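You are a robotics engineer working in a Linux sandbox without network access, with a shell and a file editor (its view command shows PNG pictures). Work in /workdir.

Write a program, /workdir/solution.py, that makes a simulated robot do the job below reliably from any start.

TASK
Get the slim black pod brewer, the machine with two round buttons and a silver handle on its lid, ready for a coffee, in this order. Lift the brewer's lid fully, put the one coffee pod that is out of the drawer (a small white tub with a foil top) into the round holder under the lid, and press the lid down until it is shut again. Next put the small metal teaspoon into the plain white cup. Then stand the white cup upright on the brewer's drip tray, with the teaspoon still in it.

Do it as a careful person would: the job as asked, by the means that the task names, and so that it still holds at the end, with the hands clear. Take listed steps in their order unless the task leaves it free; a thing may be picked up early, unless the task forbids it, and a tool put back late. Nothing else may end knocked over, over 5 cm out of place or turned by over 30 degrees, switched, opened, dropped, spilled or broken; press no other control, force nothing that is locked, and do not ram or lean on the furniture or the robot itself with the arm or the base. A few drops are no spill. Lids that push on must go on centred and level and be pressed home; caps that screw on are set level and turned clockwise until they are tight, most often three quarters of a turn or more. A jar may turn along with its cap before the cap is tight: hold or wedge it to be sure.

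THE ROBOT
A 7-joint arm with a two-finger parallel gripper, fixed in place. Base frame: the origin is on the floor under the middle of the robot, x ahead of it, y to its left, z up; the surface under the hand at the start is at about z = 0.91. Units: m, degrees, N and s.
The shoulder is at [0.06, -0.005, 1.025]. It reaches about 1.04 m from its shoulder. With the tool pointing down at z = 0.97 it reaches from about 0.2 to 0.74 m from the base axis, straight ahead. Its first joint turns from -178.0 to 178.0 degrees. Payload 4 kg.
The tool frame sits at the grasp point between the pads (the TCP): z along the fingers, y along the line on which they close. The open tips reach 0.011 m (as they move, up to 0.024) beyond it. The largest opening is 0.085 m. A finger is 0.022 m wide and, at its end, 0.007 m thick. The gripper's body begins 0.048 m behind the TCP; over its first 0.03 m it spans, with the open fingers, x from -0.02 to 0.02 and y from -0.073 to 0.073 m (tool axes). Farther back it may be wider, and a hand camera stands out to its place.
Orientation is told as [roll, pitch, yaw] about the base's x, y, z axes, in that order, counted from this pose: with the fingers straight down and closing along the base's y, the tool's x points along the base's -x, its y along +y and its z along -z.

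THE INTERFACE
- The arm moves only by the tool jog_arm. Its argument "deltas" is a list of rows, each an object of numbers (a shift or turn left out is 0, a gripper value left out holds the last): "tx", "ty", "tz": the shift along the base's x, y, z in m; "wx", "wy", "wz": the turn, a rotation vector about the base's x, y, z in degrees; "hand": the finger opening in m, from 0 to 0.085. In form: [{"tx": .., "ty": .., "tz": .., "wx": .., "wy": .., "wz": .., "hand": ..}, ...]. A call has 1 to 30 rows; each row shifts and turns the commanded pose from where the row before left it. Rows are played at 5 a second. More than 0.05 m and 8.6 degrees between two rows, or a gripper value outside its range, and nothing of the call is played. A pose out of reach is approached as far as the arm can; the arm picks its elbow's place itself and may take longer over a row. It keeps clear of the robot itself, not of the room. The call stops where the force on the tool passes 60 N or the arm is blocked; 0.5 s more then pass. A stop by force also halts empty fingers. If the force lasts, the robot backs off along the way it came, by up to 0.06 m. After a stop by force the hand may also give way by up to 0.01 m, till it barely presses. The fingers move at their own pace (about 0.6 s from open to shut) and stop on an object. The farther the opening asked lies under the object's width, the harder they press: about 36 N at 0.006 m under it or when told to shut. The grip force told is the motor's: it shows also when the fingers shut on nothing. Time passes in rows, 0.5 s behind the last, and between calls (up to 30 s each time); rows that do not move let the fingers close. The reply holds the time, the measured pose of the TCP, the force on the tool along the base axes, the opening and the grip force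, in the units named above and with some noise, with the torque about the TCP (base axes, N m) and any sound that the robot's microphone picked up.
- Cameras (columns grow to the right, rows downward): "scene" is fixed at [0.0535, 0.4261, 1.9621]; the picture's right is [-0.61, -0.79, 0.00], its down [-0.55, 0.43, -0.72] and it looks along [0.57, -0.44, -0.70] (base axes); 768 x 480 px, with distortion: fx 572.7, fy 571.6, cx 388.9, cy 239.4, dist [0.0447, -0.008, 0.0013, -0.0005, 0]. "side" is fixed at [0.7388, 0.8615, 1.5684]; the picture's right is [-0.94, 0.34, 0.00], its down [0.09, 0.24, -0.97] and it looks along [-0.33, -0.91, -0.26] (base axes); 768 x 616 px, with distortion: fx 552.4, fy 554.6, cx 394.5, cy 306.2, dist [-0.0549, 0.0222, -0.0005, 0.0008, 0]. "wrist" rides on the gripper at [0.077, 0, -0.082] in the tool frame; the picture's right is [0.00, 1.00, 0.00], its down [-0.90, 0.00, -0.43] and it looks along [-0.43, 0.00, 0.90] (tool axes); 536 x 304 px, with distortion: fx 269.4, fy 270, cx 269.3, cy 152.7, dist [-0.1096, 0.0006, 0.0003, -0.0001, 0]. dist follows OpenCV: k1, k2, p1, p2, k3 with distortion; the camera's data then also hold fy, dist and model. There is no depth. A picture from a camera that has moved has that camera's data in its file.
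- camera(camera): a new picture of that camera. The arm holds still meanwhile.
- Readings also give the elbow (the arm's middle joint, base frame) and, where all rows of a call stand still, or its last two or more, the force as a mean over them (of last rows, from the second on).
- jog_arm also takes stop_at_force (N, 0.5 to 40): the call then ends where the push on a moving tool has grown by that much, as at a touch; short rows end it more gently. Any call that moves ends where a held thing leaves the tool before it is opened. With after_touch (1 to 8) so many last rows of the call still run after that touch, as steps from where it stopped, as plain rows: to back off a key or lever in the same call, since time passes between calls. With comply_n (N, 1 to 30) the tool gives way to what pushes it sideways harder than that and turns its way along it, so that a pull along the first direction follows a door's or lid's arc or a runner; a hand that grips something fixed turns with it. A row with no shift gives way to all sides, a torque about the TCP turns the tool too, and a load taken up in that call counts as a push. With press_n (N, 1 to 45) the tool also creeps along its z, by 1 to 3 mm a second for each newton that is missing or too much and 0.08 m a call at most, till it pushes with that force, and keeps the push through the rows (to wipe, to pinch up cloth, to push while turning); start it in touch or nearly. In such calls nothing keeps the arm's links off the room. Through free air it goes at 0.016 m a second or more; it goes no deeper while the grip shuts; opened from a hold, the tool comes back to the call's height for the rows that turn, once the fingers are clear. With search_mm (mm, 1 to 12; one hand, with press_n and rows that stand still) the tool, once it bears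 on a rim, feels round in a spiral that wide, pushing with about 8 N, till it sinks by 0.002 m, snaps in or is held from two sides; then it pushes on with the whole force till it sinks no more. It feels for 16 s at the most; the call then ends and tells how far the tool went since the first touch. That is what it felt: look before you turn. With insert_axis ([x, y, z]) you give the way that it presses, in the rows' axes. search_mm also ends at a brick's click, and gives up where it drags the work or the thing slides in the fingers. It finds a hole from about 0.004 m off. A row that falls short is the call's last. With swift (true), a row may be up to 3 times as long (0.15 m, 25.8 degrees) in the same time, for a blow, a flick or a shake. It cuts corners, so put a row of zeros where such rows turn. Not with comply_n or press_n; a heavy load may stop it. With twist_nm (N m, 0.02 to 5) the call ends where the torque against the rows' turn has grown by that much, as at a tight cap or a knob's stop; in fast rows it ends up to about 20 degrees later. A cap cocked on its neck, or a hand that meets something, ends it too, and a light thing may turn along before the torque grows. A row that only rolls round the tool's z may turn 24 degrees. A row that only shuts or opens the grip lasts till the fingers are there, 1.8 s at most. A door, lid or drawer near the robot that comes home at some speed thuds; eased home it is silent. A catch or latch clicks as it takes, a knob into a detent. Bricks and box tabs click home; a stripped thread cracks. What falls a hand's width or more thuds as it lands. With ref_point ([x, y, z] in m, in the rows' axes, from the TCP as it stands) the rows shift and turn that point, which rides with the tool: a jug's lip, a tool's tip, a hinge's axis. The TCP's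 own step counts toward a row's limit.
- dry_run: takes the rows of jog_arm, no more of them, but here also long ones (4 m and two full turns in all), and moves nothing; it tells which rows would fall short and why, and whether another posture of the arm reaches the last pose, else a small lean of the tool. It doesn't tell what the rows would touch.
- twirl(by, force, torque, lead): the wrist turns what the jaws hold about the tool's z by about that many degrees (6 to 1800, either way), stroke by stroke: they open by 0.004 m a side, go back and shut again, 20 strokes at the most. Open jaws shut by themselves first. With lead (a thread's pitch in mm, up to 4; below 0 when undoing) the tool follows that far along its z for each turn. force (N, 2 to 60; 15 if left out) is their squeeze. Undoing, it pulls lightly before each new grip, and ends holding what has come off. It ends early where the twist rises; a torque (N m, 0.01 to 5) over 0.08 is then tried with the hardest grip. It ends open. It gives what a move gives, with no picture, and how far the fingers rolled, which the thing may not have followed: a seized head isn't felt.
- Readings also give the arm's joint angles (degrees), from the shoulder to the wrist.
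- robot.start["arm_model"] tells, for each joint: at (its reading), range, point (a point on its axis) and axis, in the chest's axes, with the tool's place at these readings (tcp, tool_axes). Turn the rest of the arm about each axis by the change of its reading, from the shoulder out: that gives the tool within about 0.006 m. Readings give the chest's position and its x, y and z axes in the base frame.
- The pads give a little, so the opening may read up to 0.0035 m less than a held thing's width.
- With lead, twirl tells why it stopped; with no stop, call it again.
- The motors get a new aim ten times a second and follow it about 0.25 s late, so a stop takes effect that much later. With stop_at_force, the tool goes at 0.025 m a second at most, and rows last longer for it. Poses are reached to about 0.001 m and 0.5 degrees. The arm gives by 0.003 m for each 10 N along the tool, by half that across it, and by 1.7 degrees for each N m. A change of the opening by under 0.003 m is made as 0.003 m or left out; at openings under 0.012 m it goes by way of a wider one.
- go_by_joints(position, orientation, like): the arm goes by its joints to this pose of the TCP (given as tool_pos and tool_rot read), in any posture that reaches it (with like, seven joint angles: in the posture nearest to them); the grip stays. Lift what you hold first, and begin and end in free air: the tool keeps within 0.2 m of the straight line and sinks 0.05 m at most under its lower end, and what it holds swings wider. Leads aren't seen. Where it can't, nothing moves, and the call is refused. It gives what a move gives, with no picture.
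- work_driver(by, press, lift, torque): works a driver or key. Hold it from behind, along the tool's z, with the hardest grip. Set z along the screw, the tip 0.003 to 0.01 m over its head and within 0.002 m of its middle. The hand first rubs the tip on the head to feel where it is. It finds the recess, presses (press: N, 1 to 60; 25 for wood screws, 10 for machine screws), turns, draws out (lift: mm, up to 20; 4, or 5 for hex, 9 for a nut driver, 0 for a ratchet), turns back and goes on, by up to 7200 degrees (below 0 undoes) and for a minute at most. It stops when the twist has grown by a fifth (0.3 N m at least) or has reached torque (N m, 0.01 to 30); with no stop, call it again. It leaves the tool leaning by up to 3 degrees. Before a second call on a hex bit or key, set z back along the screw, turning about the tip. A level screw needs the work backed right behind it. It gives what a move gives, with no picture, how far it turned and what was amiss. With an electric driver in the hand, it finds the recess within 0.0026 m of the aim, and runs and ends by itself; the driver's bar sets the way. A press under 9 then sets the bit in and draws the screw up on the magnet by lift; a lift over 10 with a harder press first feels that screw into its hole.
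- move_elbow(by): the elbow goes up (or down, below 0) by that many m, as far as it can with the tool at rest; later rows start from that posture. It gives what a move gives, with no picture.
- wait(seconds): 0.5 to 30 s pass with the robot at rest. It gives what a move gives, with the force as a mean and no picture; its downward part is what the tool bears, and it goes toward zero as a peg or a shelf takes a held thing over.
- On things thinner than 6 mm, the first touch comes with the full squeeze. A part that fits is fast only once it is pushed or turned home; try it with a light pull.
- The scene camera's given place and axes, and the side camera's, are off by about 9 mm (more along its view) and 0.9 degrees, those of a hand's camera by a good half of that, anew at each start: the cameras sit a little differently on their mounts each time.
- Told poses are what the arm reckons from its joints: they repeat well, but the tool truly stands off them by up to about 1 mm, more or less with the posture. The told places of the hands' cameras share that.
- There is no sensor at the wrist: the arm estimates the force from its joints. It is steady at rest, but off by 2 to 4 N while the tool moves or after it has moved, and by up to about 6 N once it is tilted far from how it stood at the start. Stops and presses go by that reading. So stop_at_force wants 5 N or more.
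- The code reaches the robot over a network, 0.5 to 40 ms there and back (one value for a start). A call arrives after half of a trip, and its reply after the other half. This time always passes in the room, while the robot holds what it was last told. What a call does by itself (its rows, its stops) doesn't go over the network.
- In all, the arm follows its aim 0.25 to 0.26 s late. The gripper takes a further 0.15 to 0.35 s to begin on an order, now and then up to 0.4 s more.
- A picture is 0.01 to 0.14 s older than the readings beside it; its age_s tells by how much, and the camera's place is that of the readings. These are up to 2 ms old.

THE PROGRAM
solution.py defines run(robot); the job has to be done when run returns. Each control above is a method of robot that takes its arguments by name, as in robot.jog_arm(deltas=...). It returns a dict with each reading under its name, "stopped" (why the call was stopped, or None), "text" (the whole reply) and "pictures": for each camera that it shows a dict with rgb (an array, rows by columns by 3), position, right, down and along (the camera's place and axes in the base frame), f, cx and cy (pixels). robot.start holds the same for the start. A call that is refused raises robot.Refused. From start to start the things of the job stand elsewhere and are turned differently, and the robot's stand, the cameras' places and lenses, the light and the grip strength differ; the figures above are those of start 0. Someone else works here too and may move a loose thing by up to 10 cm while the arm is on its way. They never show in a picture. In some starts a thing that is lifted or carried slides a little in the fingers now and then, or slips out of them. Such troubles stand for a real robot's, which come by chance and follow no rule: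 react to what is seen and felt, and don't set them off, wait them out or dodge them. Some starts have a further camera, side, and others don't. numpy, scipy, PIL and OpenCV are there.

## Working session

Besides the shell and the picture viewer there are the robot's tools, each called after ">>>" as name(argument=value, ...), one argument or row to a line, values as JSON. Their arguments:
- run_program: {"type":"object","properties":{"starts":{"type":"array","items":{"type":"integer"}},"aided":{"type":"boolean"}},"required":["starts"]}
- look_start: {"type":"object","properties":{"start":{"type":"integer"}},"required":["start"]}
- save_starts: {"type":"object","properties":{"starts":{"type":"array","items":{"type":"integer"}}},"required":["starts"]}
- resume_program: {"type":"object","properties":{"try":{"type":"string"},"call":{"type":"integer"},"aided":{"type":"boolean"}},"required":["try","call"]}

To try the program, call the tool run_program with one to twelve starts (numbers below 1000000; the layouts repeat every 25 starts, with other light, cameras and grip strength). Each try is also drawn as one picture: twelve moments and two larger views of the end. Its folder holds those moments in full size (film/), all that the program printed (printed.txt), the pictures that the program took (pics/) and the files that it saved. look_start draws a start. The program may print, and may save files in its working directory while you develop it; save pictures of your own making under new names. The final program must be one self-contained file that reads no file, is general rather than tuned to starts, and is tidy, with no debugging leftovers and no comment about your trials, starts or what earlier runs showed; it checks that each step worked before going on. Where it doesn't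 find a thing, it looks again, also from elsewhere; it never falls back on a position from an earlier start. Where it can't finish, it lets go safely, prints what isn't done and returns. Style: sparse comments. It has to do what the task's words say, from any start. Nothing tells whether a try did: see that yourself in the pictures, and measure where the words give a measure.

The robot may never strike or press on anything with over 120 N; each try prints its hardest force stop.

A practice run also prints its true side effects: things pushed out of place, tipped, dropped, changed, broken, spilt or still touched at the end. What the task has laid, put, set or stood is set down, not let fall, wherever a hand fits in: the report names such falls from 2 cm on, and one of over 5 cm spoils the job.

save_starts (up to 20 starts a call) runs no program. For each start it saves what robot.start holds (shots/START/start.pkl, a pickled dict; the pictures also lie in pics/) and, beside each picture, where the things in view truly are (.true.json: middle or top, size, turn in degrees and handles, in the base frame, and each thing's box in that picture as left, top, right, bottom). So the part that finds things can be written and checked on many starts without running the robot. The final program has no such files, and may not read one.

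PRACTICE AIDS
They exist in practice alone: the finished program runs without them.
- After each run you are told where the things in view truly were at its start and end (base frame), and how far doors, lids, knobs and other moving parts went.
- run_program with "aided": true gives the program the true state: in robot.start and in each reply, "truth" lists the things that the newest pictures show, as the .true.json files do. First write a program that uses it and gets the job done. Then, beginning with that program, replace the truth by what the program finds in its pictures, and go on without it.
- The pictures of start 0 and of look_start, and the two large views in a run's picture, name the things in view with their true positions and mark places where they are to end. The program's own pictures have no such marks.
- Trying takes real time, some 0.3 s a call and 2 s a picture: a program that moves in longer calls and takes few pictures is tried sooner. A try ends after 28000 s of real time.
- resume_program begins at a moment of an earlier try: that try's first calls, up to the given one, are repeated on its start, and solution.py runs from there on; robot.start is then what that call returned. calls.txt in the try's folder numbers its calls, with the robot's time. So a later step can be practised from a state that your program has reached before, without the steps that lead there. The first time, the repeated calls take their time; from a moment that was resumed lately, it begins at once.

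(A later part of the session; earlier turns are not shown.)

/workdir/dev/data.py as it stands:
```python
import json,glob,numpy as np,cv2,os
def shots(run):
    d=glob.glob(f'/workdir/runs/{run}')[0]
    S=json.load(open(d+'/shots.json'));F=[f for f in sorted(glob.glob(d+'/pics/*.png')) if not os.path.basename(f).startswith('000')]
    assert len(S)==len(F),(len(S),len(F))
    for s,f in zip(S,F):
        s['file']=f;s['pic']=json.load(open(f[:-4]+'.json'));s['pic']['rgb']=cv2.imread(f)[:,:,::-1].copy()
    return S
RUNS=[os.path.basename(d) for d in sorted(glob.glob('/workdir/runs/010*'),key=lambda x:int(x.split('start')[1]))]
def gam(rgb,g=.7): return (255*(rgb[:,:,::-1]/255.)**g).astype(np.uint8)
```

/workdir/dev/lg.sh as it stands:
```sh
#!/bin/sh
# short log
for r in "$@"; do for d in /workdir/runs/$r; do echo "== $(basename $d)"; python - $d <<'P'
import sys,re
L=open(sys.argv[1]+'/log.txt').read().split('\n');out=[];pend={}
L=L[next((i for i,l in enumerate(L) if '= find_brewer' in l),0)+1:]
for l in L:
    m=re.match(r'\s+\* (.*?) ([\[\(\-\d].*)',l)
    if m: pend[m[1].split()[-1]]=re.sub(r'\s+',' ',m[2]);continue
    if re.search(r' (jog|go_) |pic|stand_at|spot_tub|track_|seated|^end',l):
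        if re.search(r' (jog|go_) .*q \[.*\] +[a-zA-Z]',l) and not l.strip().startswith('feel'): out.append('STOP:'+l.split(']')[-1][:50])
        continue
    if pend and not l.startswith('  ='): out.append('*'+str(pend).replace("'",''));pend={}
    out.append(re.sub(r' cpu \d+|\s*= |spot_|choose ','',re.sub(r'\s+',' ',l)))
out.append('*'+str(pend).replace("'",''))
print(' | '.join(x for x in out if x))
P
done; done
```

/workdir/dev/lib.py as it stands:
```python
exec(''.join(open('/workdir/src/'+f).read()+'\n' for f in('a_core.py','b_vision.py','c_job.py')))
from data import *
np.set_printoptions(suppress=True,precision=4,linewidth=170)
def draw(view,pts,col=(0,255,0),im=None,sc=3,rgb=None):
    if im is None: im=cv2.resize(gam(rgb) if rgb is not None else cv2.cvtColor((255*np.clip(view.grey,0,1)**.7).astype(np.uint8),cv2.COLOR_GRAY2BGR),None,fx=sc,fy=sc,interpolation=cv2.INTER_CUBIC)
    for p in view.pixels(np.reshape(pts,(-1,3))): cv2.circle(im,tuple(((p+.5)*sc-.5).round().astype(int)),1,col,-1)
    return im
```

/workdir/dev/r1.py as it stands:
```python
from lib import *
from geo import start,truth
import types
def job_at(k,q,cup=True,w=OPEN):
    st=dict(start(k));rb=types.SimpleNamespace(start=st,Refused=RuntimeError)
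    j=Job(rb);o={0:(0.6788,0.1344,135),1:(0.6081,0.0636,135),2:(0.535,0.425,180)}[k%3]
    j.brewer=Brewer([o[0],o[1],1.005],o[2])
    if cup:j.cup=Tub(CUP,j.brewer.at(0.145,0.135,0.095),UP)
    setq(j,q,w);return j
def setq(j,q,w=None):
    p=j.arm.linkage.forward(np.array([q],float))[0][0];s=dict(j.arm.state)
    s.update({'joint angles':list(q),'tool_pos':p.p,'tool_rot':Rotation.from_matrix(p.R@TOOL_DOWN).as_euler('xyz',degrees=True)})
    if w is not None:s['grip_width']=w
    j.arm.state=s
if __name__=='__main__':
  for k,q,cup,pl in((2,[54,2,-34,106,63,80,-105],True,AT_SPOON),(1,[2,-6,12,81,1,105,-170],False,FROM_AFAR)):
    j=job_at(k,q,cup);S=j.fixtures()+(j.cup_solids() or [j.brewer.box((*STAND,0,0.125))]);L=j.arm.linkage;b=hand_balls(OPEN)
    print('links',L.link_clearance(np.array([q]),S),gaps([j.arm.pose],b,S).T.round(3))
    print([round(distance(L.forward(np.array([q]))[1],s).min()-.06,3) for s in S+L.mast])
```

>>> run_program(
  starts=[101,103,106,102,104,108],
  aided=true,
)

```text
start 101: the program ran to its end; ended at 211 s after 123 calls; force stops 0; side effects: none; picture: runs/022_start101/film.png
truly, at the start (base frame, m): brewer lid middle [0.571, 0.1, 1.272], turned to 0.0 degrees (shut 0.0, open 80.0); dark roast pod middle [0.544, 0.127, 1.043], turned 135.0 degrees; teaspoon middle [0.502, -0.021, 1.007], turned 135.0 degrees; coffee cup middle [0.41, 0.071, 1.053], turned 135.0 degrees; brewer's drip tray top [0.56, 0.112, 1.022], turned 135.0 degrees; pod brewer middle [0.608, 0.064, 1.131], turned -135.0 degrees; dishwasher tablet middle [0.397, -0.225, 0.922], turned 135.0 degrees; pod stand middle [0.536, 0.048, 0.962], turned -135.0 degrees; dishwasher tablet middle [0.44, -0.267, 0.922], turned 135.0 degrees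; tablet tray middle [0.403, -0.262, 0.922], turned 135.0 degrees; brewer tank middle [0.663, 0.008, 1.25], turned -135.0 degrees; dishwasher tablet middle [0.366, -0.256, 0.922], turned 135.0 degrees; dishwasher tablet middle [0.409, -0.298, 0.922], turned 135.0 degrees; large cup button middle [0.543, 0.098, 1.286], slid to -0.0 (shut 0.0, open 0.002); pod drawer middle [0.493, 0.09, 0.939], slid to 0.0 (shut 0.0, open 0.25); coffee pod box middle [0.727, -0.122, 1.332], turned -135.0 degrees
truly, at the end (base frame, m): brewer lid middle [0.572, 0.101, 1.272], turned to -0.0 degrees (shut 0.0, open 80.0); dark roast pod middle [0.564, 0.109, 1.229], turned 143.0 degrees; brewer top [0.562, 0.11, 1.207], turned -135.0 degrees; teaspoon middle [0.561, 0.127, 1.087], turned -173.0 degrees; coffee cup middle [0.563, 0.109, 1.069], turned 152.0 degrees; brewer's drip tray top [0.56, 0.112, 1.022], turned 135.0 degrees; large cup button middle [0.543, 0.098, 1.286], slid to -0.0 (shut 0.0, open 0.002); small cup button middle [0.574, 0.129, 1.286], slid to -0.0 (shut 0.0, open 0.002); pod drawer middle [0.493, 0.09, 0.939], slid to 0.0 (shut 0.0, open 0.25); white cloth middle [0.431, 0.353, 0.921], its own corners [[0.406, 0.457, 0.921], [0.406, 0.456, 0.923], [0.516, 0.292, 0.923], [0.518, 0.293, 0.921]], 58% lying open; pod stand middle [0.536, 0.048, 0.962], turned -135.0 degrees; pod brewer middle [0.608, 0.064, 1.131], turned -135.0 degrees; ice button middle [0.702, 0.267, 1.18], slid to -0.0 (shut 0.0, open 0.002); sealed water jug middle [0.613, 0.419, 1.047], turned -135.0 degrees; brewer tank middle [0.663, 0.009, 1.25], turned -135.0 degrees; ice maker middle [0.778, 0.191, 1.072], turned -135.0 degrees
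truly, parts that move: brewer lid turns from 0 (shut) to 80 (open) degrees: 0 at the start, 0 to 80 on the way, -0 at the end; large cup button slides from 0 (shut) to 2 (open) mm: -0 at the start, -0 to -0 on the way, -0 at the end; pod drawer slides from 0 (shut) to 250 (open) mm: 0 at the start, 0 to 0 on the way, 0 at the end; small cup button slides from 0 (shut) to 2 (open) mm: -0 at the start, -0 to -0 on the way, -0 at the end; ice button slides from 0 (shut) to 2 (open) mm: -0 at the start, -0 to -0 on the way, -0 at the end; ice maker lid turns from 0 (shut) to 85 (open) degrees: -0 at the start, -0 to -0 on the way, -0 at the end
The brewer is ready.

start 103: the program ran to its end; ended at 166 s after 99 calls; force stops 0; side effects: none; picture: runs/022_start103/film.png
truly, at the start (base frame, m): brewer lid middle [0.642, 0.171, 1.272], turned to 0.0 degrees (shut 0.0, open 80.0); dark roast pod middle [0.615, 0.198, 1.043], turned 135.0 degrees; teaspoon middle [0.573, 0.049, 1.007], turned 135.0 degrees; coffee cup middle [0.481, 0.141, 1.053], turned 135.0 degrees; brewer's drip tray top [0.631, 0.182, 1.022], turned 135.0 degrees; dishwasher tablet middle [0.468, -0.154, 0.922], turned 135.0 degrees; dishwasher tablet middle [0.511, -0.197, 0.922], turned 135.0 degrees; dishwasher tablet middle [0.437, -0.185, 0.922], turned 135.0 degrees; tablet tray middle [0.474, -0.191, 0.922], turned 135.0 degrees; dishwasher tablet middle [0.479, -0.228, 0.922], turned 135.0 degrees; pod stand middle [0.606, 0.118, 0.962], turned -135.0 degrees; pod brewer middle [0.679, 0.134, 1.131], turned -135.0 degrees; blue tumbler middle [0.339, -0.339, 0.992], turned 135.0 degrees; brewer tank middle [0.734, 0.079, 1.25], turned -135.0 degrees;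 pod drawer middle [0.564, 0.161, 0.939], slid to 0.0 (shut 0.0, open 0.25); large cup button middle [0.614, 0.168, 1.286], slid to -0.0 (shut 0.0, open 0.002)
truly, at the end (base frame, m): brewer lid middle [0.642, 0.171, 1.272], turned to -0.0 degrees (shut 0.0, open 80.0); dark roast pod middle [0.633, 0.181, 1.229], turned 137.0 degrees; brewer top [0.633, 0.18, 1.207], turned -135.0 degrees; teaspoon middle [0.636, 0.197, 1.087], turned 174.0 degrees; coffee cup middle [0.634, 0.179, 1.069], turned 135.0 degrees; brewer's drip tray top [0.631, 0.183, 1.022], turned 135.0 degrees; large cup button middle [0.614, 0.168, 1.286], slid to -0.0 (shut 0.0, open 0.002); small cup button middle [0.645, 0.2, 1.286], slid to -0.0 (shut 0.0, open 0.002); pod drawer middle [0.564, 0.161, 0.939], slid to 0.0 (shut 0.0, open 0.25); white cloth middle [0.502, 0.423, 0.921], its own corners [[0.477, 0.528, 0.921], [0.477, 0.527, 0.923], [0.586, 0.363, 0.923], [0.589, 0.364, 0.921]], 58% lying open; pod stand middle [0.606, 0.118, 0.962], turned -135.0 degrees; pod brewer middle [0.679, 0.134, 1.131], turned -135.0 degrees; ice button middle [0.773, 0.337, 1.18], slid to -0.0 (shut 0.0, open 0.002); sealed water jug middle [0.684, 0.49, 1.047], turned -135.0 degrees; brewer tank middle [0.734, 0.079, 1.25], turned -135.0 degrees; ice maker middle [0.849, 0.262, 1.072], turned -135.0 degrees
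truly, parts that move: brewer lid turns from 0 (shut) to 80 (open) degrees: 0 at the start, 0 to 80 on the way, -0 at the end; pod drawer slides from 0 (shut) to 250 (open) mm: 0 at the start, 0 to 0 on the way, 0 at the end; large cup button slides from 0 (shut) to 2 (open) mm: -0 at the start, -0 to -0 on the way, -0 at the end; small cup button slides from 0 (shut) to 2 (open) mm: -0 at the start, -0 to -0 on the way, -0 at the end; ice button slides from 0 (shut) to 2 (open) mm: -0 at the start, -0 to -0 on the way, -0 at the end; ice maker lid turns from 0 (shut) to 85 (open) degrees: -0 at the start, -0 to -0 on the way, -0 at the end
The brewer is ready.

start 106: the program ran to its end; ended at 186 s after 118 calls; force stops 0; side effects: none; picture: runs/022_start106/film.png
truly, at the start (base frame, m): brewer lid middle [0.642, 0.171, 1.272], turned to 0.0 degrees (shut 0.0, open 80.0); dark roast pod middle [0.615, 0.198, 1.043], turned 135.0 degrees; teaspoon middle [0.573, 0.049, 1.007], turned 135.0 degrees; coffee cup middle [0.481, 0.141, 1.053], turned 135.0 degrees; brewer's drip tray top [0.631, 0.182, 1.022], turned 135.0 degrees; dishwasher tablet middle [0.468, -0.154, 0.922], turned 135.0 degrees; dishwasher tablet middle [0.511, -0.197, 0.922], turned 135.0 degrees; dishwasher tablet middle [0.437, -0.185, 0.922], turned 135.0 degrees; tablet tray middle [0.474, -0.191, 0.922], turned 135.0 degrees; dishwasher tablet middle [0.479, -0.228, 0.922], turned 135.0 degrees; pod stand middle [0.606, 0.118, 0.962], turned -135.0 degrees; pod brewer middle [0.679, 0.134, 1.131], turned -135.0 degrees; blue tumbler middle [0.339, -0.339, 0.992], turned 135.0 degrees; brewer tank middle [0.734, 0.079, 1.25], turned -135.0 degrees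; pod drawer middle [0.564, 0.161, 0.939], slid to 0.0 (shut 0.0, open 0.25); large cup button middle [0.614, 0.168, 1.286], slid to -0.0 (shut 0.0, open 0.002)
truly, at the end (base frame, m): brewer lid middle [0.642, 0.171, 1.272], turned to -0.0 degrees (shut 0.0, open 80.0); dark roast pod middle [0.632, 0.18, 1.229], turned 139.0 degrees; brewer top [0.633, 0.181, 1.207], turned -135.0 degrees; teaspoon middle [0.639, 0.198, 1.088], turned 167.0 degrees; coffee cup middle [0.635, 0.18, 1.069], turned 135.0 degrees; brewer's drip tray top [0.631, 0.183, 1.022], turned 135.0 degrees; large cup button middle [0.614, 0.169, 1.286], slid to -0.0 (shut 0.0, open 0.002); small cup button middle [0.645, 0.2, 1.286], slid to -0.0 (shut 0.0, open 0.002); pod drawer middle [0.564, 0.161, 0.939], slid to 0.0 (shut 0.0, open 0.25); white cloth middle [0.502, 0.423, 0.921], its own corners [[0.477, 0.528, 0.921], [0.477, 0.527, 0.923], [0.586, 0.363, 0.923], [0.589, 0.364, 0.921]], 58% lying open; pod stand middle [0.606, 0.118, 0.962], turned -135.0 degrees; pod brewer middle [0.679, 0.135, 1.131], turned -135.0 degrees; ice button middle [0.773, 0.337, 1.18], slid to -0.0 (shut 0.0, open 0.002); sealed water jug middle [0.684, 0.49, 1.047], turned -135.0 degrees; brewer tank middle [0.734, 0.079, 1.25], turned -135.0 degrees; ice maker middle [0.849, 0.262, 1.072], turned -135.0 degrees
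truly, parts that move: brewer lid turns from 0 (shut) to 80 (open) degrees: 0 at the start, 0 to 80 on the way, -0 at the end; pod drawer slides from 0 (shut) to 250 (open) mm: 0 at the start, 0 to 0 on the way, 0 at the end; large cup button slides from 0 (shut) to 2 (open) mm: -0 at the start, -0 to -0 on the way, -0 at the end; small cup button slides from 0 (shut) to 2 (open) mm: -0 at the start, -0 to -0 on the way, -0 at the end; ice button slides from 0 (shut) to 2 (open) mm: -0 at the start, -0 to -0 on the way, -0 at the end; ice maker lid turns from 0 (shut) to 85 (open) degrees: -0 at the start, -0 to -0 on the way, -0 at the end
The brewer is ready.

start 102: the program ran to its end; ended at 147 s after 94 calls; force stops 0; side effects: dark roast pod was dropped, not set down; dark roast pod was let fall 9 cm into its place; picture: runs/022_start102/film.png
truly, at the start (base frame, m): brewer lid middle [0.483, 0.425, 1.272], turned to 0.0 degrees (shut 0.0, open 80.0); dark roast pod middle [0.445, 0.425, 1.043], turned -180.0 degrees; teaspoon middle [0.52, 0.29, 1.007], turned -180.0 degrees; coffee cup middle [0.39, 0.29, 1.053], turned 180.0 degrees; brewer's drip tray top [0.467, 0.425, 1.022], turned 180.0 degrees; dishwasher tablet middle [0.59, 0.072, 0.922], turned -180.0 degrees; dishwasher tablet middle [0.59, 0.028, 0.922], turned -180.0 degrees; tablet tray middle [0.62, 0.05, 0.922], turned -180.0 degrees; dishwasher tablet middle [0.65, 0.072, 0.922], turned -180.0 degrees; dishwasher tablet middle [0.65, 0.028, 0.922], turned -180.0 degrees; blue tumbler middle [0.629, -0.15, 0.992], turned 180.0 degrees; pod stand middle [0.495, 0.363, 0.962], turned -90.0 degrees; pod drawer middle [0.435, 0.362, 0.939], slid to 0.0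 (shut 0.0, open 0.25); pod brewer middle [0.535, 0.425, 1.131], turned -90.0 degrees; large cup button middle [0.465, 0.403, 1.286], slid to -0.0 (shut 0.0, open 0.002); brewer tank middle [0.613, 0.425, 1.25], turned -90.0 degrees
truly, at the end (base frame, m): brewer lid middle [0.513, 0.425, 1.342], turned to 80.0 degrees (shut 0.0, open 80.0); dark roast pod middle [0.424, 0.426, 1.041], turned -87.0 degrees; teaspoon middle [0.52, 0.29, 1.007], turned 180.0 degrees; coffee cup middle [0.39, 0.29, 1.053], turned 180.0 degrees; brewer's drip tray top [0.467, 0.425, 1.022], turned 180.0 degrees; large cup button middle [0.525, 0.403, 1.362], slid to -0.0 (shut 0.0, open 0.002); small cup button middle [0.525, 0.447, 1.362], slid to -0.0 (shut 0.0, open 0.002); brewer tank middle [0.613, 0.425, 1.25], turned -90.0 degrees; ice button middle [0.458, 0.635, 1.18], slid to -0.0 (shut 0.0, open 0.002); ice maker lid middle [0.562, 0.635, 1.241], turned to -0.0 degrees (shut 0.0, open 85.0); pod brewer middle [0.535, 0.425, 1.131], turned -90.0 degrees; garlic jar middle [0.51, 0.428, 1.677], turned -105.0 degrees; chili paste jar middle [0.51, 0.316, 1.675], turned -105.0 degrees; oregano jar middle [0.505, 0.372, 1.693], turned -105.0 degrees; salt canister middle [0.52, 0.5, 1.694], turned -105.0 degrees; garlic paste jar middle [0.51, 0.256, 1.68], turned -105.0 degrees
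truly, parts that move: brewer lid turns from 0 (shut) to 80 (open) degrees: 0 at the start, 0 to 80 on the way, 80 at the end; pod drawer slides from 0 (shut) to 250 (open) mm: 0 at the start, 0 to 0 on the way, 0 at the end; large cup button slides from 0 (shut) to 2 (open) mm: -0 at the start, -0 to -0 on the way, -0 at the end; small cup button slides from 0 (shut) to 2 (open) mm: -0 at the start, -0 to -0 on the way, -0 at the end; ice button slides from 0 (shut) to 2 (open) mm: -0 at the start, -0 to -0 on the way, -0 at the end; ice maker lid turns from 0 (shut) to 85 (open) degrees: -0 at the start, -0 to -0 on the way, -0 at the end; dishwasher start button slides from 0 (shut) to 2 (open) mm: -0 at the start, -0 to -0 on the way, -0 at the end
load pod: stopped in row 12: the held thing left the tool; the commanded pose is now the measured one
load pod: stopped in row 10: the held thing left the tool; the commanded pose is now the measured one
load pod: the hand cannot get at it
load pod: the hand cannot get at it
load pod: the hand cannot get at it
load pod: the hand cannot get at it
load pod: the hand cannot get at it
load pod: the hand cannot get at it
Not done: put the pod into the holder, shut the lid, put the teaspoon into the cup, stand the cup on the drip tray

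start 104: the program ran to its end; ended at 275 s after 151 calls; force stops 0; side effects: none; picture: runs/022_start104/film.png
truly, at the start (base frame, m): brewer lid middle [0.571, 0.1, 1.272], turned to 0.0 degrees (shut 0.0, open 80.0); dark roast pod middle [0.544, 0.127, 1.043], turned 135.0 degrees; teaspoon middle [0.502, -0.021, 1.007], turned 135.0 degrees; coffee cup middle [0.41, 0.071, 1.053], turned 135.0 degrees; brewer's drip tray top [0.56, 0.112, 1.022], turned 135.0 degrees; pod brewer middle [0.608, 0.064, 1.131], turned -135.0 degrees; dishwasher tablet middle [0.397, -0.225, 0.922], turned 135.0 degrees; pod stand middle [0.536, 0.048, 0.962], turned -135.0 degrees; dishwasher tablet middle [0.44, -0.267, 0.922], turned 135.0 degrees; tablet tray middle [0.403, -0.262, 0.922], turned 135.0 degrees; brewer tank middle [0.663, 0.008, 1.25], turned -135.0 degrees; dishwasher tablet middle [0.366, -0.256, 0.922], turned 135.0 degrees; dishwasher tablet middle [0.409, -0.298, 0.922], turned 135.0 degrees; large cup button middle [0.543, 0.098, 1.286], slid to -0.0 (shut 0.0, open 0.002); pod drawer middle [0.493, 0.09, 0.939], slid to 0.0 (shut 0.0, open 0.25); coffee pod box middle [0.727, -0.122, 1.332], turned -135.0 degrees
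truly, at the end (base frame, m): brewer lid middle [0.593, 0.079, 1.342], turned to 80.0 degrees (shut 0.0, open 80.0); dark roast pod middle [0.455, 0.156, 1.025], turned -179.0 degrees; teaspoon middle [0.502, -0.021, 1.007], turned 135.0 degrees; coffee cup middle [0.41, 0.07, 1.053], turned 135.0 degrees; brewer's drip tray top [0.56, 0.112, 1.022], turned 135.0 degrees; large cup button middle [0.585, 0.055, 1.362], slid to -0.0 (shut 0.0, open 0.002); small cup button middle [0.616, 0.087, 1.362], slid to -0.0 (shut 0.0, open 0.002); brewer tank middle [0.663, 0.008, 1.25], turned -135.0 degrees; ice button middle [0.702, 0.267, 1.18], slid to -0.0 (shut 0.0, open 0.002); ice maker lid middle [0.776, 0.193, 1.241], turned to -0.0 degrees (shut 0.0, open 85.0); pod brewer middle [0.608, 0.064, 1.131], turned -135.0 degrees; garlic jar middle [0.593, 0.083, 1.677], turned -150.0 degrees; chili paste jar middle [0.513, 0.004, 1.675], turned -150.0 degrees; oregano jar middle [0.549, 0.047, 1.693], turned -150.0 degrees; salt canister middle [0.651, 0.127, 1.694], turned -150.0 degrees; garlic paste jar middle [0.471, -0.038, 1.68], turned -150.0 degrees
truly, parts that move: brewer lid turns from 0 (shut) to 80 (open) degrees: 0 at the start, 0 to 80 on the way, 80 at the end; large cup button slides from 0 (shut) to 2 (open) mm: -0 at the start, -0 to -0 on the way, -0 at the end; pod drawer slides from 0 (shut) to 250 (open) mm: 0 at the start, 0 to 0 on the way, 0 at the end; small cup button slides from 0 (shut) to 2 (open) mm: -0 at the start, -0 to -0 on the way, -0 at the end; ice button slides from 0 (shut) to 2 (open) mm: -0 at the start, -0 to -0 on the way, -0 at the end; ice maker lid turns from 0 (shut) to 85 (open) degrees: -0 at the start, -0 to -0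 on the way, -0 at the end
load pod: stopped in row 16: the held thing left the tool; the commanded pose is now the measured one
load pod: the pod is no longer where it was seen
load pod: the pod is no longer where it was seen
load pod: the pod is no longer where it was seen
load pod: the pod is no longer where it was seen
load pod: the pod is no longer where it was seen
load pod: the pod is no longer where it was seen
load pod: the pod is no longer where it was seen
Not done: put the pod into the holder, shut the lid, put the teaspoon into the cup, stand the cup on the drip tray

start 108: the program ran to its end; ended at 198 s after 118 calls; force stops 0; side effects: none; picture: runs/022_start108/film.png
truly, at the start (base frame, m): brewer lid middle [0.483, 0.425, 1.272], turned to 0.0 degrees (shut 0.0, open 80.0); dark roast pod middle [0.445, 0.425, 1.043], turned -180.0 degrees; teaspoon middle [0.52, 0.29, 1.007], turned -180.0 degrees; coffee cup middle [0.39, 0.29, 1.053], turned 180.0 degrees; brewer's drip tray top [0.467, 0.425, 1.022], turned 180.0 degrees; dishwasher tablet middle [0.59, 0.072, 0.922], turned -180.0 degrees; dishwasher tablet middle [0.59, 0.028, 0.922], turned -180.0 degrees; tablet tray middle [0.62, 0.05, 0.922], turned -180.0 degrees; dishwasher tablet middle [0.65, 0.072, 0.922], turned -180.0 degrees; dishwasher tablet middle [0.65, 0.028, 0.922], turned -180.0 degrees; decaf pod middle [0.37, 0.292, 0.95], turned -100.0 degrees; blue tumbler middle [0.629, -0.15, 0.992], turned 180.0 degrees; pod stand middle [0.495, 0.363, 0.962], turned -90.0 degrees; pod drawer middle [0.435, 0.362, 0.939], slid to 0.0 (shut 0.0, open 0.25); pod brewer middle [0.535, 0.425, 1.131], turned -90.0 degrees; hazelnut pod middle [0.37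, 0.362, 0.95], turned -140.0 degrees
truly, at the end (base frame, m): brewer lid middle [0.483, 0.425, 1.272], turned to -0.0 degrees (shut 0.0, open 80.0); dark roast pod middle [0.469, 0.425, 1.229], turned -174.0 degrees; teaspoon middle [0.467, 0.442, 1.087], turned -166.0 degrees; coffee cup middle [0.472, 0.425, 1.069], turned -162.0 degrees; brewer's drip tray top [0.467, 0.425, 1.022], turned 180.0 degrees; small cup button middle [0.465, 0.447, 1.286], slid to -0.0 (shut 0.0, open 0.002); large cup button middle [0.465, 0.403, 1.286], slid to -0.0 (shut 0.0, open 0.002); pod brewer middle [0.535, 0.425, 1.131], turned -90.0 degrees; ice button middle [0.458, 0.635, 1.18], slid to -0.0 (shut 0.0, open 0.002); hazelnut pod middle [0.37, 0.362, 0.95], turned -140.0 degrees; pod stand middle [0.495, 0.363, 0.962], turned -90.0 degrees; pod drawer middle [0.435, 0.362, 0.939], slid to 0.0 (shut 0.0, open 0.25); brewer tank middle [0.613, 0.425, 1.25], turned -90.0 degrees; decaf pod middle [0.37, 0.292, 0.95], turned -100.0 degrees; sealed water jug middle [0.287, 0.68, 1.047], turned -90.0 degrees; ice maker lid middle [0.562, 0.635, 1.241], turned to -0.0 degrees (shut 0.0, open 85.0)
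truly, parts that move: brewer lid turns from 0 (shut) to 80 (open) degrees: 0 at the start, 0 to 80 on the way, -0 at the end; pod drawer slides from 0 (shut) to 250 (open) mm: 0 at the start, 0 to 0 on the way, 0 at the end; large cup button slides from 0 (shut) to 2 (open) mm: -0 at the start, -0 to -0 on the way, -0 at the end; small cup button slides from 0 (shut) to 2 (open) mm: -0 at the start, -0 to -0 on the way, -0 at the end; ice button slides from 0 (shut) to 2 (open) mm: -0 at the start, -0 to -0 on the way, -0 at the end; ice maker lid turns from 0 (shut) to 85 (open) degrees: -0 at the start, -0 to -0 on the way, -0 at the end
The brewer is ready.
```

```bash
cd /workdir; for s in 102 104; do echo ==$s; sed -n '/^load_pod/,$p' runs/022_start$s/log.txt | cut -c1-175 | grep -v 'spot_tub.*cup' | sed -n 1,62p; done
```

```text
==102
load_pod cpu 2
    follow jog 44.5 [0.25  0.108 0.153] w 0.0851 F [ 1.  2. -1.] q [  70.   12.  -39.  121.   75.   95. -134.]  
    pic 6 wrist
    follow jog 45.7 [0.235 0.02  0.127] w 0.0851 F [ 2.  1. -3.] q [  75.   29.  -34.  106.   82.  103. -135.]  
    pic 7 wrist
  = spot_tub 0.911 pod([ 0.089 -0.001  0.039] [0. 0. 1.])
  = choose plan(0.58 az 5 pitch 11)
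    approach jog 48.9 [0.235 0.02  0.127] w 0.0703 F [ 2.  0. -3.] q [  75.   29.  -34.  106.   82.  103. -135.]  
    follow jog 50.3 [0.16  0.005 0.08 ] w 0.0703 F [ 0.  1. -1.] q [  67.   33.  -30.  113.   94.   92. -141.]  
    pic 8 wrist
  = spot_tub 0.907 pod([ 0.09  -0.001  0.039] [0. 0. 1.])
    follow jog 53.6 [0.097 0.    0.066] w 0.0703 F [-1.  1. -0.] q [  60.   35.  -27.  111.  101.   86. -141.]  
    pic 9 wrist
  = spot_tub 0.764 pod([ 0.09  -0.     0.038] [0. 0. 1.])
    grip jog 56.3 [0.097 0.    0.067] w 0.0416 F [-1.  1. -0.] q [  60.   35.  -27.  111.  101.   86. -141.]  
        * dark roast pod [ 0.09  -0.001  0.038] 0 0
    follow jog 59.0 [0.178 0.    0.172] w 0.0373 F [ 2.  1. -2.] q [  66.   24.  -33.  105.   90.   93. -126.] stopped in row 12: the held thing left the tool; the command 
        * dark roast pod [0.165 0.003 0.022] 9 0
  !! load_pod Failed('stopped in row 12: the held thing left the tool; the commanded pose is now the measured one')
    let_go jog 59.9 [0.178 0.    0.172] w 0.0502 F [ 2.  1. -2.] q [  67.   24.  -33.  105.   90.   93. -126.]  
    let_go jog 61.2 [0.256 0.007 0.187] w 0.0502 F [ 1.  2. -1.] q [  76.   23.  -36.  103.   84.  103. -126.]  
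pod_is_in cpu 8
lid_is_up cpu 8
    follow jog 62.9 [ 0.188 -0.     0.364] w 0.0502 F [ 0.  1. -2.] q [ 68.  14. -33.  80.  87.  95. -93.]  
    visits jog 64.0 [ 0.189 -0.001  0.363] w 0.0851 F [ 1.  1. -2.] q [ 68.  14. -33.  80.  88.  95. -93.]  
    pic 10 wrist
  = track_brewer 0.656 brewer([-0.3  0.   2.8] 0.3 lid 79.2)
  = seated_fit -0.0312
  = lid_is_up True
  = pod_is_in False
load_pod cpu 8
    follow jog 66.3 [0.249 0.112 0.152] w 0.0851 F [ 1.  0. -2.] q [  71.   10.  -38.  122.   76.   94. -134.]  
    pic 11 wrist
    reach go_ 67.9 [0.235 0.021 0.128] w 0.0851 F [-0.  0. -2.] q [  77.   28.  -30.  107.   82.  101. -135.]  
    pic 12 wrist
  = spot_tub 0.891 pod([0.166 0.003 0.024] [0. 0. 1.])
  = choose plan(0.50 az 5 pitch 11)
    approach jog 71.8 [0.235 0.021 0.128] w 0.0700 F [-0.  0. -2.] q [  77.   28.  -30.  107.   82.  101. -135.]  
    follow jog 72.7 [0.237 0.01  0.064] w 0.0700 F [1. 1. 2.] q [  79.   35.  -29.  114.   86.   99. -147.]  
    pic 13 wrist
  = spot_tub 0.908 pod([0.166 0.003 0.024] [0. 0. 1.])
    follow jog 76.2 [0.172 0.004 0.052] w 0.0700 F [ 0.  2. -1.] q [  71.   35.  -26.  115.   94.   92. -146.]  
    pic 14 wrist
  = spot_tub 0.795 pod([0.165 0.003 0.023] [0. 0. 1.])
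    grip jog 79.9 [0.173 0.004 0.053] w 0.0413 F [ 0.  2. -1.] q [  72.   35.  -26.  115.   94.   92. -146.]  
        * dark roast pod [0.164 0.003 0.022] 9 0
    follow jog 82.1 [0.176 0.002 0.198] w 0.0347 F [ 0.  1. -2.] q [  69.   20.  -28.  103.   88.   89. -121.] stopped in row 10: the held thing left the tool; the command thu
        * dark roast pod [ 0.11  -0.001  0.037] 92 90
  !! load_pod Failed('stopped in row 10: the held thing left the tool; the commanded pose is now the measured one')
    let_go jog 83.3 [0.176 0.002 0.198] w 0.0495 F [ 1.  0. -2.] q [  69.   20.  -28.  103.   88.   89. -121.]  
        * dark roast pod [ 0.111 -0.001  0.036] 93 90
    let_go jog 84.6 [0.254 0.009 0.214] w 0.0495 F [ 1.  0. -2.] q [  78.   19.  -32.  101.   83.  100. -121.]  
pod_is_in cpu 15
lid_is_up cpu 15
    follow jog 86.3 [0.189 0.001 0.363] w 0.0495 F [ 1.  0. -2.] q [ 70.  13. -29.  81.  86.  93. -93.]  
    visits jog 87.6 [0.189 0.001 0.363] w 0.0851 F [ 0.  0. -2.] q [ 70.  13. -29.  81.  86.  93. -93.]  
    pic 15 wrist
  = track_brewer 0.66 brewer([-0.1  0.1  3.1] 0.3 lid 79.0)
  = seated_fit -0.0378
  = lid_is_up True
  = pod_is_in False
load_pod cpu 15
==104
load_pod cpu 2
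    reach go_ 31.5 [0.222 0.046 0.263] w 0.0851 F [-0.  2.  2.] q [  51.    9.  -25.   97.   72.  102. -110.]  
    reach go_ 33.9 [0.248 0.112 0.152] w 0.0851 F [-1.  2.  1.] q [  48.   20.  -40.  112.   63.  114. -142.]  
    pic 6 wrist
    reach jog 34.9 [0.243 0.083 0.18 ] w 0.0851 F [ 2.  2. -1.] q [  53.   18.  -30.  105.   66.  112. -133.]  
    reach go_ 37.0 [0.299 0.043 0.152] w 0.0851 F [2. 1. 0.] q [  76.   23.   -3.   96.   58.  105. -128.]  
    reach go_ 39.0 [0.267 0.022 0.106] w 0.0851 F [ 2. -0. -0.] q [  90.   34.   25.   98.   55.   93. -130.]  
    follow jog 40.1 [0.234 0.022 0.127] w 0.0851 F [1. 1. 0.] q [  88.   31.   26.  100.   58.   91. -128.]  
    pic 7 wrist
  = spot_tub 0.896 pod([0.09  0.001 0.039] [0. 0. 1.])
  = choose plan(0.58 az 5 pitch 11)
    approach jog 43.3 [0.234 0.022 0.126] w 0.0704 F [1. 1. 0.] q [  88.   31.   26.  100.   58.   91. -128.]  
    reach go_ 45.5 [ 0.136 -0.018  0.098] w 0.0704 F [ 2.  2. -0.] q [  58.   31.    0.  105.   77.   88. -136.]  
    follow jog 46.4 [0.162 0.007 0.079] w 0.0704 F [ 2.  2. -1.] q [  61.   31.   -1.  110.   74.   89. -142.]  
    pic 8 wrist
  = spot_tub 0.903 pod([0.09  0.    0.039] [0. 0. 1.])
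    follow jog 49.7 [0.097 0.001 0.067] w 0.0704 F [ 1.  2. -0.] q [  54.   32.    2.  111.   80.   82. -143.]  
    pic 9 wrist
  = spot_tub 0.811 pod([0.091 0.001 0.04 ] [0. 0. 1.])
    grip jog 52.6 [0.098 0.001 0.067] w 0.0416 F [ 1.  2. -0.] q [  54.   32.    2.  112.   80.   82. -143.]  
        * dark roast pod [ 0.089 -0.     0.038] 0 0
    follow jog 56.2 [0.176 0.002 0.27 ] w 0.0371 F [2. 2. 0.] q [  63.   17.   -1.   90.   76.  100. -109.] stopped in row 16: the held thing left the tool; the command thud
        * dark roast pod [0.166 0.04  0.022] 45 88
  !! load_pod Failed('stopped in row 16: the held thing left the tool; the commanded pose is now the measured one')
    let_go jog 57.1 [0.176 0.002 0.271] w 0.0499 F [ 2.  2. -0.] q [  63.   17.   -1.   90.   76.  100. -109.]  
        * dark roast pod [0.173 0.043 0.02 ] 46 90
    let_go jog 58.4 [0.255 0.011 0.286] w 0.0499 F [2. 3. 0.] q [  71.   20.   -4.   83.   74.  111. -108.]  
pod_is_in cpu 8
lid_is_up cpu 8
    follow jog 60.3 [ 0.189 -0.     0.362] w 0.0499 F [2. 3. 2.] q [ 65.  16.  -1.  75.  80. 105. -94.]  
    visits jog 61.7 [ 0.189 -0.     0.361] w 0.0851 F [2. 3. 2.] q [ 65.  16.  -1.  75.  80. 105. -94.]  
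    pic 10 wrist
  = track_brewer 0.669 brewer([-0.9  1.   2.3] 0.1 lid 79.0)
  = seated_fit -0.0411
  = lid_is_up True
  = pod_is_in False
load_pod cpu 8
    reach go_ 64.0 [0.214 0.044 0.248] w 0.0851 F [ 0.  2. -2.] q [  50.    9.  -24.   99.   71.  100. -118.]  
    reach go_ 65.9 [0.249 0.111 0.152] w 0.0851 F [1. 4. 2.] q [  49.   20.  -40.  112.   63.  114. -142.]  
    pic 11 wrist
    reach go_ 68.7 [0.235 0.021 0.127] w 0.0851 F [1. 2. 0.] q [  70.   30.    0.   98.   64.  101. -133.]  
    pic 12 wrist
  = spot_tub 0.142 pod([0.177 0.043 0.024] [0. 0. 1.])
  = spot_tub 0.6 pod([0.174 0.044 0.022] [-0.69  0.71  0.12])
  = choose plan(0.56 az 50 pitch 77)
    approach jog 74.2 [0.235 0.021 0.127] w 0.0701 F [1. 2. 0.] q [  70.   30.    0.   98.   64.  101. -133.]  
    follow jog 77.3 [0.166 0.075 0.096] w 0.0701 F [-2.  1. -0.] q [  32.    3.   11.   95.    4.   70. -111.]  
    pic 13 wrist
  = spot_tub 0.429 pod([0.173 0.044 0.022] [-0.69  0.71  0.12])
    follow jog 81.7 [0.156 0.065 0.032] w 0.0701 F [-1.  3. -0.] q [  31.    6.   12.  103.    2.   58. -109.]  
        * coffee cup [0.144 0.136 0.048] 0 0
    pic 14 wrist
  = spot_tub 0.237 pod([ 0.072 -0.054  0.039] [-0.98  0.18  0.12])
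  !! load_pod Failed('the pod is no longer where it was seen')
    let_go jog 85.2 [0.156 0.065 0.032] w 0.0499 F [-1.  3. -0.] q [  31.    6.   12.  103.    2.   58. -109.]  
    let_go jog 86.7 [0.168 0.079 0.11 ] w 0.0499 F [-1. -0.  0.] q [  32.    2.   11.   94.    3.   72. -110.]  
pod_is_in cpu 18
lid_is_up cpu 18
    follow jog 90.6 [0.188 0.001 0.363] w 0.0499 F [0. 0. 1.] q [ 64.  16.  -2.  75.  80. 105. -95.]  
    visits jog 92.1 [0.188 0.001 0.363] w 0.0851 F [0. 1. 1.] q [ 64.  16.  -2.  75.  80. 105. -95.]  
    pic 15 wrist
  = track_brewer 0.661 brewer([-0.5  1.   2.5] 0.0 lid 78.7)
```

```bash
cd /workdir; dev/lg.sh 022_start101 022_start103 022_start106 022_start108; cat dev/m3.py dev/p5.py
```

```text
== 022_start101
lift_lid | *{pod: [ 0.09 -0.001 0.038] 0 0, lid: 80.0} | lid_is_up | lid_is_up True | load_pod | plan(0.58 az 5 pitch 11) | *{pod: [ 0.063 -0.001 0.224] 8 0} | pod_is_in | lid_is_up | lid_is_up True | pod_is_in True | shut_lid | *{lid: -0.0} | lid_is_shut | lid_is_shut True | put_spoon | spoon 0.993 spoon([0.014 0.137 0.001] 2) | plan(0.07 az 92 pitch 71) | spoon 0.894 spoon([0.017 0.136 0.001] 0) | *{teaspoon: [0.154 0.12 0.066] 35 65} | spoon_is_in | cup_contents 0.0533 | spoon_is_in True | set_cup | move_cup | plan(0.27 az -12 pitch 5) | *{cup: [0.064 0. 0.064] 17 0, teaspoon: [ 0.078 -0.011 0.082] 52 65} | cup_is_set | spoon_is_in | cup_contents 0.0317 | spoon_is_in True | cup_is_set True | *{}
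== 022_start103
lift_lid | *{lid: 80.0} | lid_is_up | lid_is_up True | load_pod | plan(0.58 az 6 pitch 11) | *{pod: [ 0.066 -0.001 0.224] 2 0} | pod_is_in | lid_is_up | lid_is_up True | pod_is_in True | shut_lid | *{lid: -0.0} | lid_is_shut | lid_is_shut True | put_spoon | spoon 0.992 spoon([0.016 0.135 0. ] 3) | plan(0.07 az 93 pitch 71) | spoon 0.84 spoon([0.018 0.134 0. ] 0) | *{teaspoon: [0.157 0.12 0.066] 39 65, cup: [0.146 0.134 0.048] 0 0} | spoon_is_in | cup_contents 0.059 | spoon_is_in True | set_cup | move_cup | plan(0.20 az 5 pitch 5) | *{teaspoon: [ 0.075 -0.014 0.082] 39 65, cup: [0.064 0. 0.064] 0 0} | cup_is_set | spoon_is_in | cup_contents 0.00591 | spoon_is_in True | cup_is_set True | *{}
== 022_start106
find_brewer | brewer brewer([19.7 3.4 -0. ] -0.6 lid -0.0) | brewer brewer([-2.2 -1.1 -2. ] 0.1 lid 0.0) | calibrate [-5.2 2. 12.3 6.1 2.8 -7.9] brewer([-3.5 -1.9 -2.1] 0.5 lid 0.0) | calibrate [-5.3 2. 12.2 6.5 3.8 -9.3] brewer([-0.5 -1.1 0.1] 0.3 lid 0.0) | find_brewer True | lift_lid | *{pod: [0.089 0. 0.038] 0 0, brewer: ([0.679, 0.135, 1.131], -135.0, 0), lid: 80.0} | lid_is_up | lid_is_up True | load_pod | plan(0.58 az 5 pitch 11) | plan(0.61 az 5 pitch 11) | plan(0.64 az 5 pitch 11) | *{pod: [0.065 0.001 0.224] 4 0, lid: 79.9} | pod_is_in | lid_is_up | lid_is_up True | pod_is_in True | shut_lid | *{lid: -0.0} | lid_is_shut | lid_is_shut True | put_spoon | spoon 0.992 spoon([ 0.013 0.137 -0.001] 4) | plan(0.07 az 94 pitch 71) | spoon 0.906 spoon([ 0.018 0.138 -0.001] -1) | *{teaspoon: [0.154 0.119 0.067] 31 66, cup: [0.146 0.134 0.048] 0 0} | spoon_is_in | cup_contents 0.0403 | spoon_is_in True | set_cup | move_cup | plan(0.20 az 5 pitch 5) | *{cup: [ 0.063 -0.001 0.064] 0 0, teaspoon: [ 0.073 -0.016 0.083] 32 66} | cup_is_set | spoon_is_in | cup_contents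 0.0039 | spoon_is_in True | cup_is_set True | *{}
== 022_start108
lift_lid | *{pod: [ 0.09 -0. 0.038] 0 0, teaspoon: [0.015 0.135 0.002] 0 0, lid: 80.0} | lid_is_up | lid_is_up True | load_pod | plan(0.58 az 6 pitch 11) | *{pod: [ 0.066 -0. 0.224] 6 0} | pod_is_in | lid_is_up | lid_is_up True | pod_is_in True | shut_lid | *{lid: -0.0} | lid_is_shut | lid_is_shut True | put_spoon | spoon 0.975 spoon([0.013 0.136 0.001] 3) | plan(0.09 az 93 pitch 71) | spoon 0.745 spoon([0.017 0.135 0.001] -0) | *{teaspoon: [0.145 0.116 0.067] -4 66, cup: [0.145 0.134 0.048] 0 0} | spoon_is_in | cup_contents 0.0441 | spoon_is_in True | set_cup | move_cup | plan(0.27 az -12 pitch 5) | *{teaspoon: [ 0.068 -0.017 0.082] 14 66, cup: [ 0.063 -0. 0.064] 18 0} | cup_is_set | spoon_is_in | cup_contents 0.000465 | cup_contents 0.00707 | spoon_is_in True | cup_is_set True | *{}
import sys,glob,cv2,numpy as np,os
from data import gam
F=sorted(f for f in glob.glob(f'/workdir/runs/{sys.argv[1]}/pics/*wrist.png'))
lo,hi=int(sys.argv[2]),int(sys.argv[3]);sc=float(sys.argv[4]) if len(sys.argv)>4 else .75
ims=[]
for f in F:
    n=int(os.path.basename(f)[:3])
    if lo<=n<=hi:
        im=cv2.resize(gam(cv2.imread(f)[:,:,::-1]),None,fx=sc,fy=sc,interpolation=cv2.INTER_AREA);cv2.putText(im,str(n),(4,14),0,.5,(0,255,0),1);ims.append(im)
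c=max(1,int(1650/ims[0].shape[1]))
while len(ims)%c: ims.append(ims[0]*0)
cv2.imwrite('/workdir/v/m.png',np.vstack([np.hstack(ims[k:k+c]) for k in range(0,len(ims),c)]))
from lib import *
from r1 import *
from functools import partial
import time,sys
Q={0:[40,30,0,70,60,100,-100],1:[50,20,0,80,60,100,-100],2:[54,2,-34,106,63,80,-105]}
def tr(j,grasps,plans,sol,ref=None):
    B=j.brewer
    try:
        p=j.choose(grasps,plans,sol);G=p.grasp;z=G.tool.R[:,2]@B.R
        g=np.minimum(gaps(sampled(G.fetch),hand_balls(G.wide),sol).min(1),gaps(sampled(p.carry+p.place),hand_balls(G.tight+.006),sol).min(1))
        if ref: return '%3.0f/%-3.0f%s%2.0f%3.0f'%((azimuth_of(G.frame.R[:,0]@B.R)-ref[0]+180)%360-180,np.degrees(np.arccos(-G.tool.R[:,2]@G.frame.R[:,0])),'d' if G.tool.R[:,0]@G.frame.R[:,0]>0 else 'u',1000*(.135-(G.frame.p-G.tool.p-.023*G.tool.R[:,2])@G.frame.R[:,0]),g.min()*1000)
        return '%4.0f/%-3.0f%s%3.0f'%(azimuth_of(-z),np.degrees(np.arcsin(-z[2])),'n' if G.wide<.065 else ' ',g.min()*1000)
    except Failed as e: return '    ---     ' if not ref else '     ---     '
if __name__=='__main__':
  what=sys.argv[1]
  for n in map(int,sys.argv[2]):
    j=job_at(n,Q[n]);B=j.brewer;print('layout',n);t0=time.time()
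    if len(sys.argv)>3:j.cup=Tub(CUP,B.at(*CUP_SPOTS[1],.095),UP)
    if what=='pod':
        j.lid_angles=[80];ys=(-.035,-.015,0,.015,.035,.08,.12)
        print('     ',*['%12.3f'%y for y in ys])
        for x in (.026,.03,.05,.09,.115,.165,.19):
            print('%.3f'%x,*[tr(j,tub_grasps(B,Tub(POD,B.ground(np.array(x),np.array(y))+POD.height*UP,UP)),partial(tub_plans,B,HOLDER+.009*UP,.05),j.fixtures()+j.cup_solids()) if np.linalg.norm([x,y]-B.local(j.cup.top)[:2])>.062 else ' '*12 for y in ys],flush=True)
    if what=='cup':
        ys=(.0,.04,.07,.098,.115,.135,.16)
        print('     ',*['%12.3f'%y for y in ys])
        for x in (.045,.088,.12,.15,.19):
            print('%.3f'%x,*[tr(j,tub_grasps(B,Tub(CUP,B.at(x,y,.095),UP)),partial(tub_plans,B,np.array([*CUP_SPOTS[0],.095]),.0245),j.fixtures()) if y>.09 or x>.16 else ' '*12 for y in ys],flush=True)
    if what in('spoon','relay'):
        c=[(.127,90),(.145,90),(.135,65),(.135,115),(.135,-90),(.1,0),(.14,0),(.1,180),(.14,180)]
        print('      ',*['%8.3f/%-4d'%x for x in c])
        for x in (-.085,-.06,-.04,.015,.05,.075,.095):
            gr=lambda y,a:[g for g in spoon_grasps(Spoon(B.at(x,y,.002)-.0675*level(B.facing+a),level(B.facing+a)))]
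            print('%6.3f'%x,*[tr(j,gr(y,a),partial(spoon_plans,B,j.cup) if what=='spoon' else partial(relaying_plans,B),j.fixtures()+j.cup_solids(),[a]) for y,a in c],flush=True)
    print(time.time()-t0)
```

```bash
cd /workdir; ls runs/022_start102 runs/022_start102/film; cat runs/022_start102/printed.txt | head -5; grep -l 'left the tool' runs/*/log.txt runs/*/printed.txt 2>/dev/null; echo; for f in $(grep -l 'left the tool' runs/*/log.txt); do echo == $f; grep -B3 -A2 ' jog .*left the tool' $f | cut -c1-130; done | head -120
```

```text
runs/022_start102:
calls.txt
film
film.png
log.txt
pics
printed.txt
shots.json
solution.py

runs/022_start102/film:
00_0s.png
01_8s.png
02_19s.png
03_30s.png
04_42s.png
05_56s.png
06_72s.png
07_86s.png
08_97s.png
09_117s.png
10_137s.png
11_147s.png
load pod: stopped in row 12: the held thing left the tool; the commanded pose is now the measured one
load pod: stopped in row 10: the held thing left the tool; the commanded pose is now the measured one
load pod: the hand cannot get at it
load pod: the hand cannot get at it
load pod: the hand cannot get at it
runs/010_start12/log.txt
runs/010_start9/log.txt
runs/013_start1/log.txt
runs/013_start3/log.txt
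runs/015_start12/log.txt
runs/022_start102/log.txt
runs/022_start104/log.txt
runs/009_start5/printed.txt
runs/013_start1/printed.txt
runs/013_start3/printed.txt
runs/015_start12/printed.txt
runs/022_start102/printed.txt
runs/022_start104/printed.txt

== runs/010_start12/log.txt
== runs/010_start9/log.txt
== runs/013_start1/log.txt
  = spot_tub 0.76 pod([ 0.091 -0.     0.038] [0. 0. 1.])
    take jog 44.1 [ 0.099 -0.     0.067] w 0.0416 F [-2.  0.  0.] q [  55.   32.    3.  112.   81.   82. -143.]  
        * dark roast pod [ 0.09  -0.001  0.038] 0 0
    follow jog 46.5 [0.178 0.    0.166] w 0.0346 F [-3.  0.  2.] q [  63.   23.   -0.  101.   73.   94. -126.] stopped in row 11: 
        * dark roast pod [0.169 0.002 0.022] 5 0
  !! load_pod Failed('stopped in row 11: the held thing left the tool; the commanded pose is now the measured one')
== runs/013_start3/log.txt
  = spot_tub 0.79 pod([0.09  0.    0.038] [0. 0. 1.])
    take jog 36.9 [0.1   0.    0.067] w 0.0416 F [ 1. -0. -2.] q [  56.   41.    7.   92.   78.   80. -132.]  
        * dark roast pod [ 0.09  -0.001  0.038] 1 0
    follow jog 40.6 [0.177 0.003 0.285] w 0.0364 F [ 2. -0. -3.] q [ 64.  30.   7.  68.  75.  96. -99.] stopped in row 17: the hel
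        * dark roast pod [ 0.174 -0.008  0.022] 11 0
  !! load_pod Failed('stopped in row 17: the held thing left the tool; the commanded pose is now the measured one')
== runs/015_start12/log.txt
        * teaspoon [0.051 0.123 0.142] 12 0
    pic 22 wrist
  = spot_tub 0.476 cup([0.088 0.113 0.048] [0. 0. 1.])
    follow jog 126.4 [0.096 0.088 0.218] w 0.0000 F [-2. -3.  2.] q [-14.  16.  10. 105. -86.  86. -60.] stopped in row 11: the he
        * dark roast pod [0.065 0.    0.224] 6 0
        * teaspoon [ 0.252  0.091 -0.005] -166 107
== runs/022_start102/log.txt
  = spot_tub 0.764 pod([ 0.09  -0.     0.038] [0. 0. 1.])
    grip jog 56.3 [0.097 0.    0.067] w 0.0416 F [-1.  1. -0.] q [  60.   35.  -27.  111.  101.   86. -141.]  
        * dark roast pod [ 0.09  -0.001  0.038] 0 0
    follow jog 59.0 [0.178 0.    0.172] w 0.0373 F [ 2.  1. -2.] q [  66.   24.  -33.  105.   90.   93. -126.] stopped in row 12: 
        * dark roast pod [0.165 0.003 0.022] 9 0
  !! load_pod Failed('stopped in row 12: the held thing left the tool; the commanded pose is now the measured one')
--
  = spot_tub 0.795 pod([0.165 0.003 0.023] [0. 0. 1.])
    grip jog 79.9 [0.173 0.004 0.053] w 0.0413 F [ 0.  2. -1.] q [  72.   35.  -26.  115.   94.   92. -146.]  
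        * dark roast pod [0.164 0.003 0.022] 9 0
    follow jog 82.1 [0.176 0.002 0.198] w 0.0347 F [ 0.  1. -2.] q [  69.   20.  -28.  103.   88.   89. -121.] stopped in row 10: 
        * dark roast pod [ 0.11  -0.001  0.037] 92 90
  !! load_pod Failed('stopped in row 10: the held thing left the tool; the commanded pose is now the measured one')
== runs/022_start104/log.txt
  = spot_tub 0.811 pod([0.091 0.001 0.04 ] [0. 0. 1.])
    grip jog 52.6 [0.098 0.001 0.067] w 0.0416 F [ 1.  2. -0.] q [  54.   32.    2.  112.   80.   82. -143.]  
        * dark roast pod [ 0.089 -0.     0.038] 0 0
    follow jog 56.2 [0.176 0.002 0.27 ] w 0.0371 F [2. 2. 0.] q [  63.   17.   -1.   90.   76.  100. -109.] stopped in row 16: the
        * dark roast pod [0.166 0.04  0.022] 45 88
  !! load_pod Failed('stopped in row 16: the held thing left the tool; the commanded pose is now the measured one')
```

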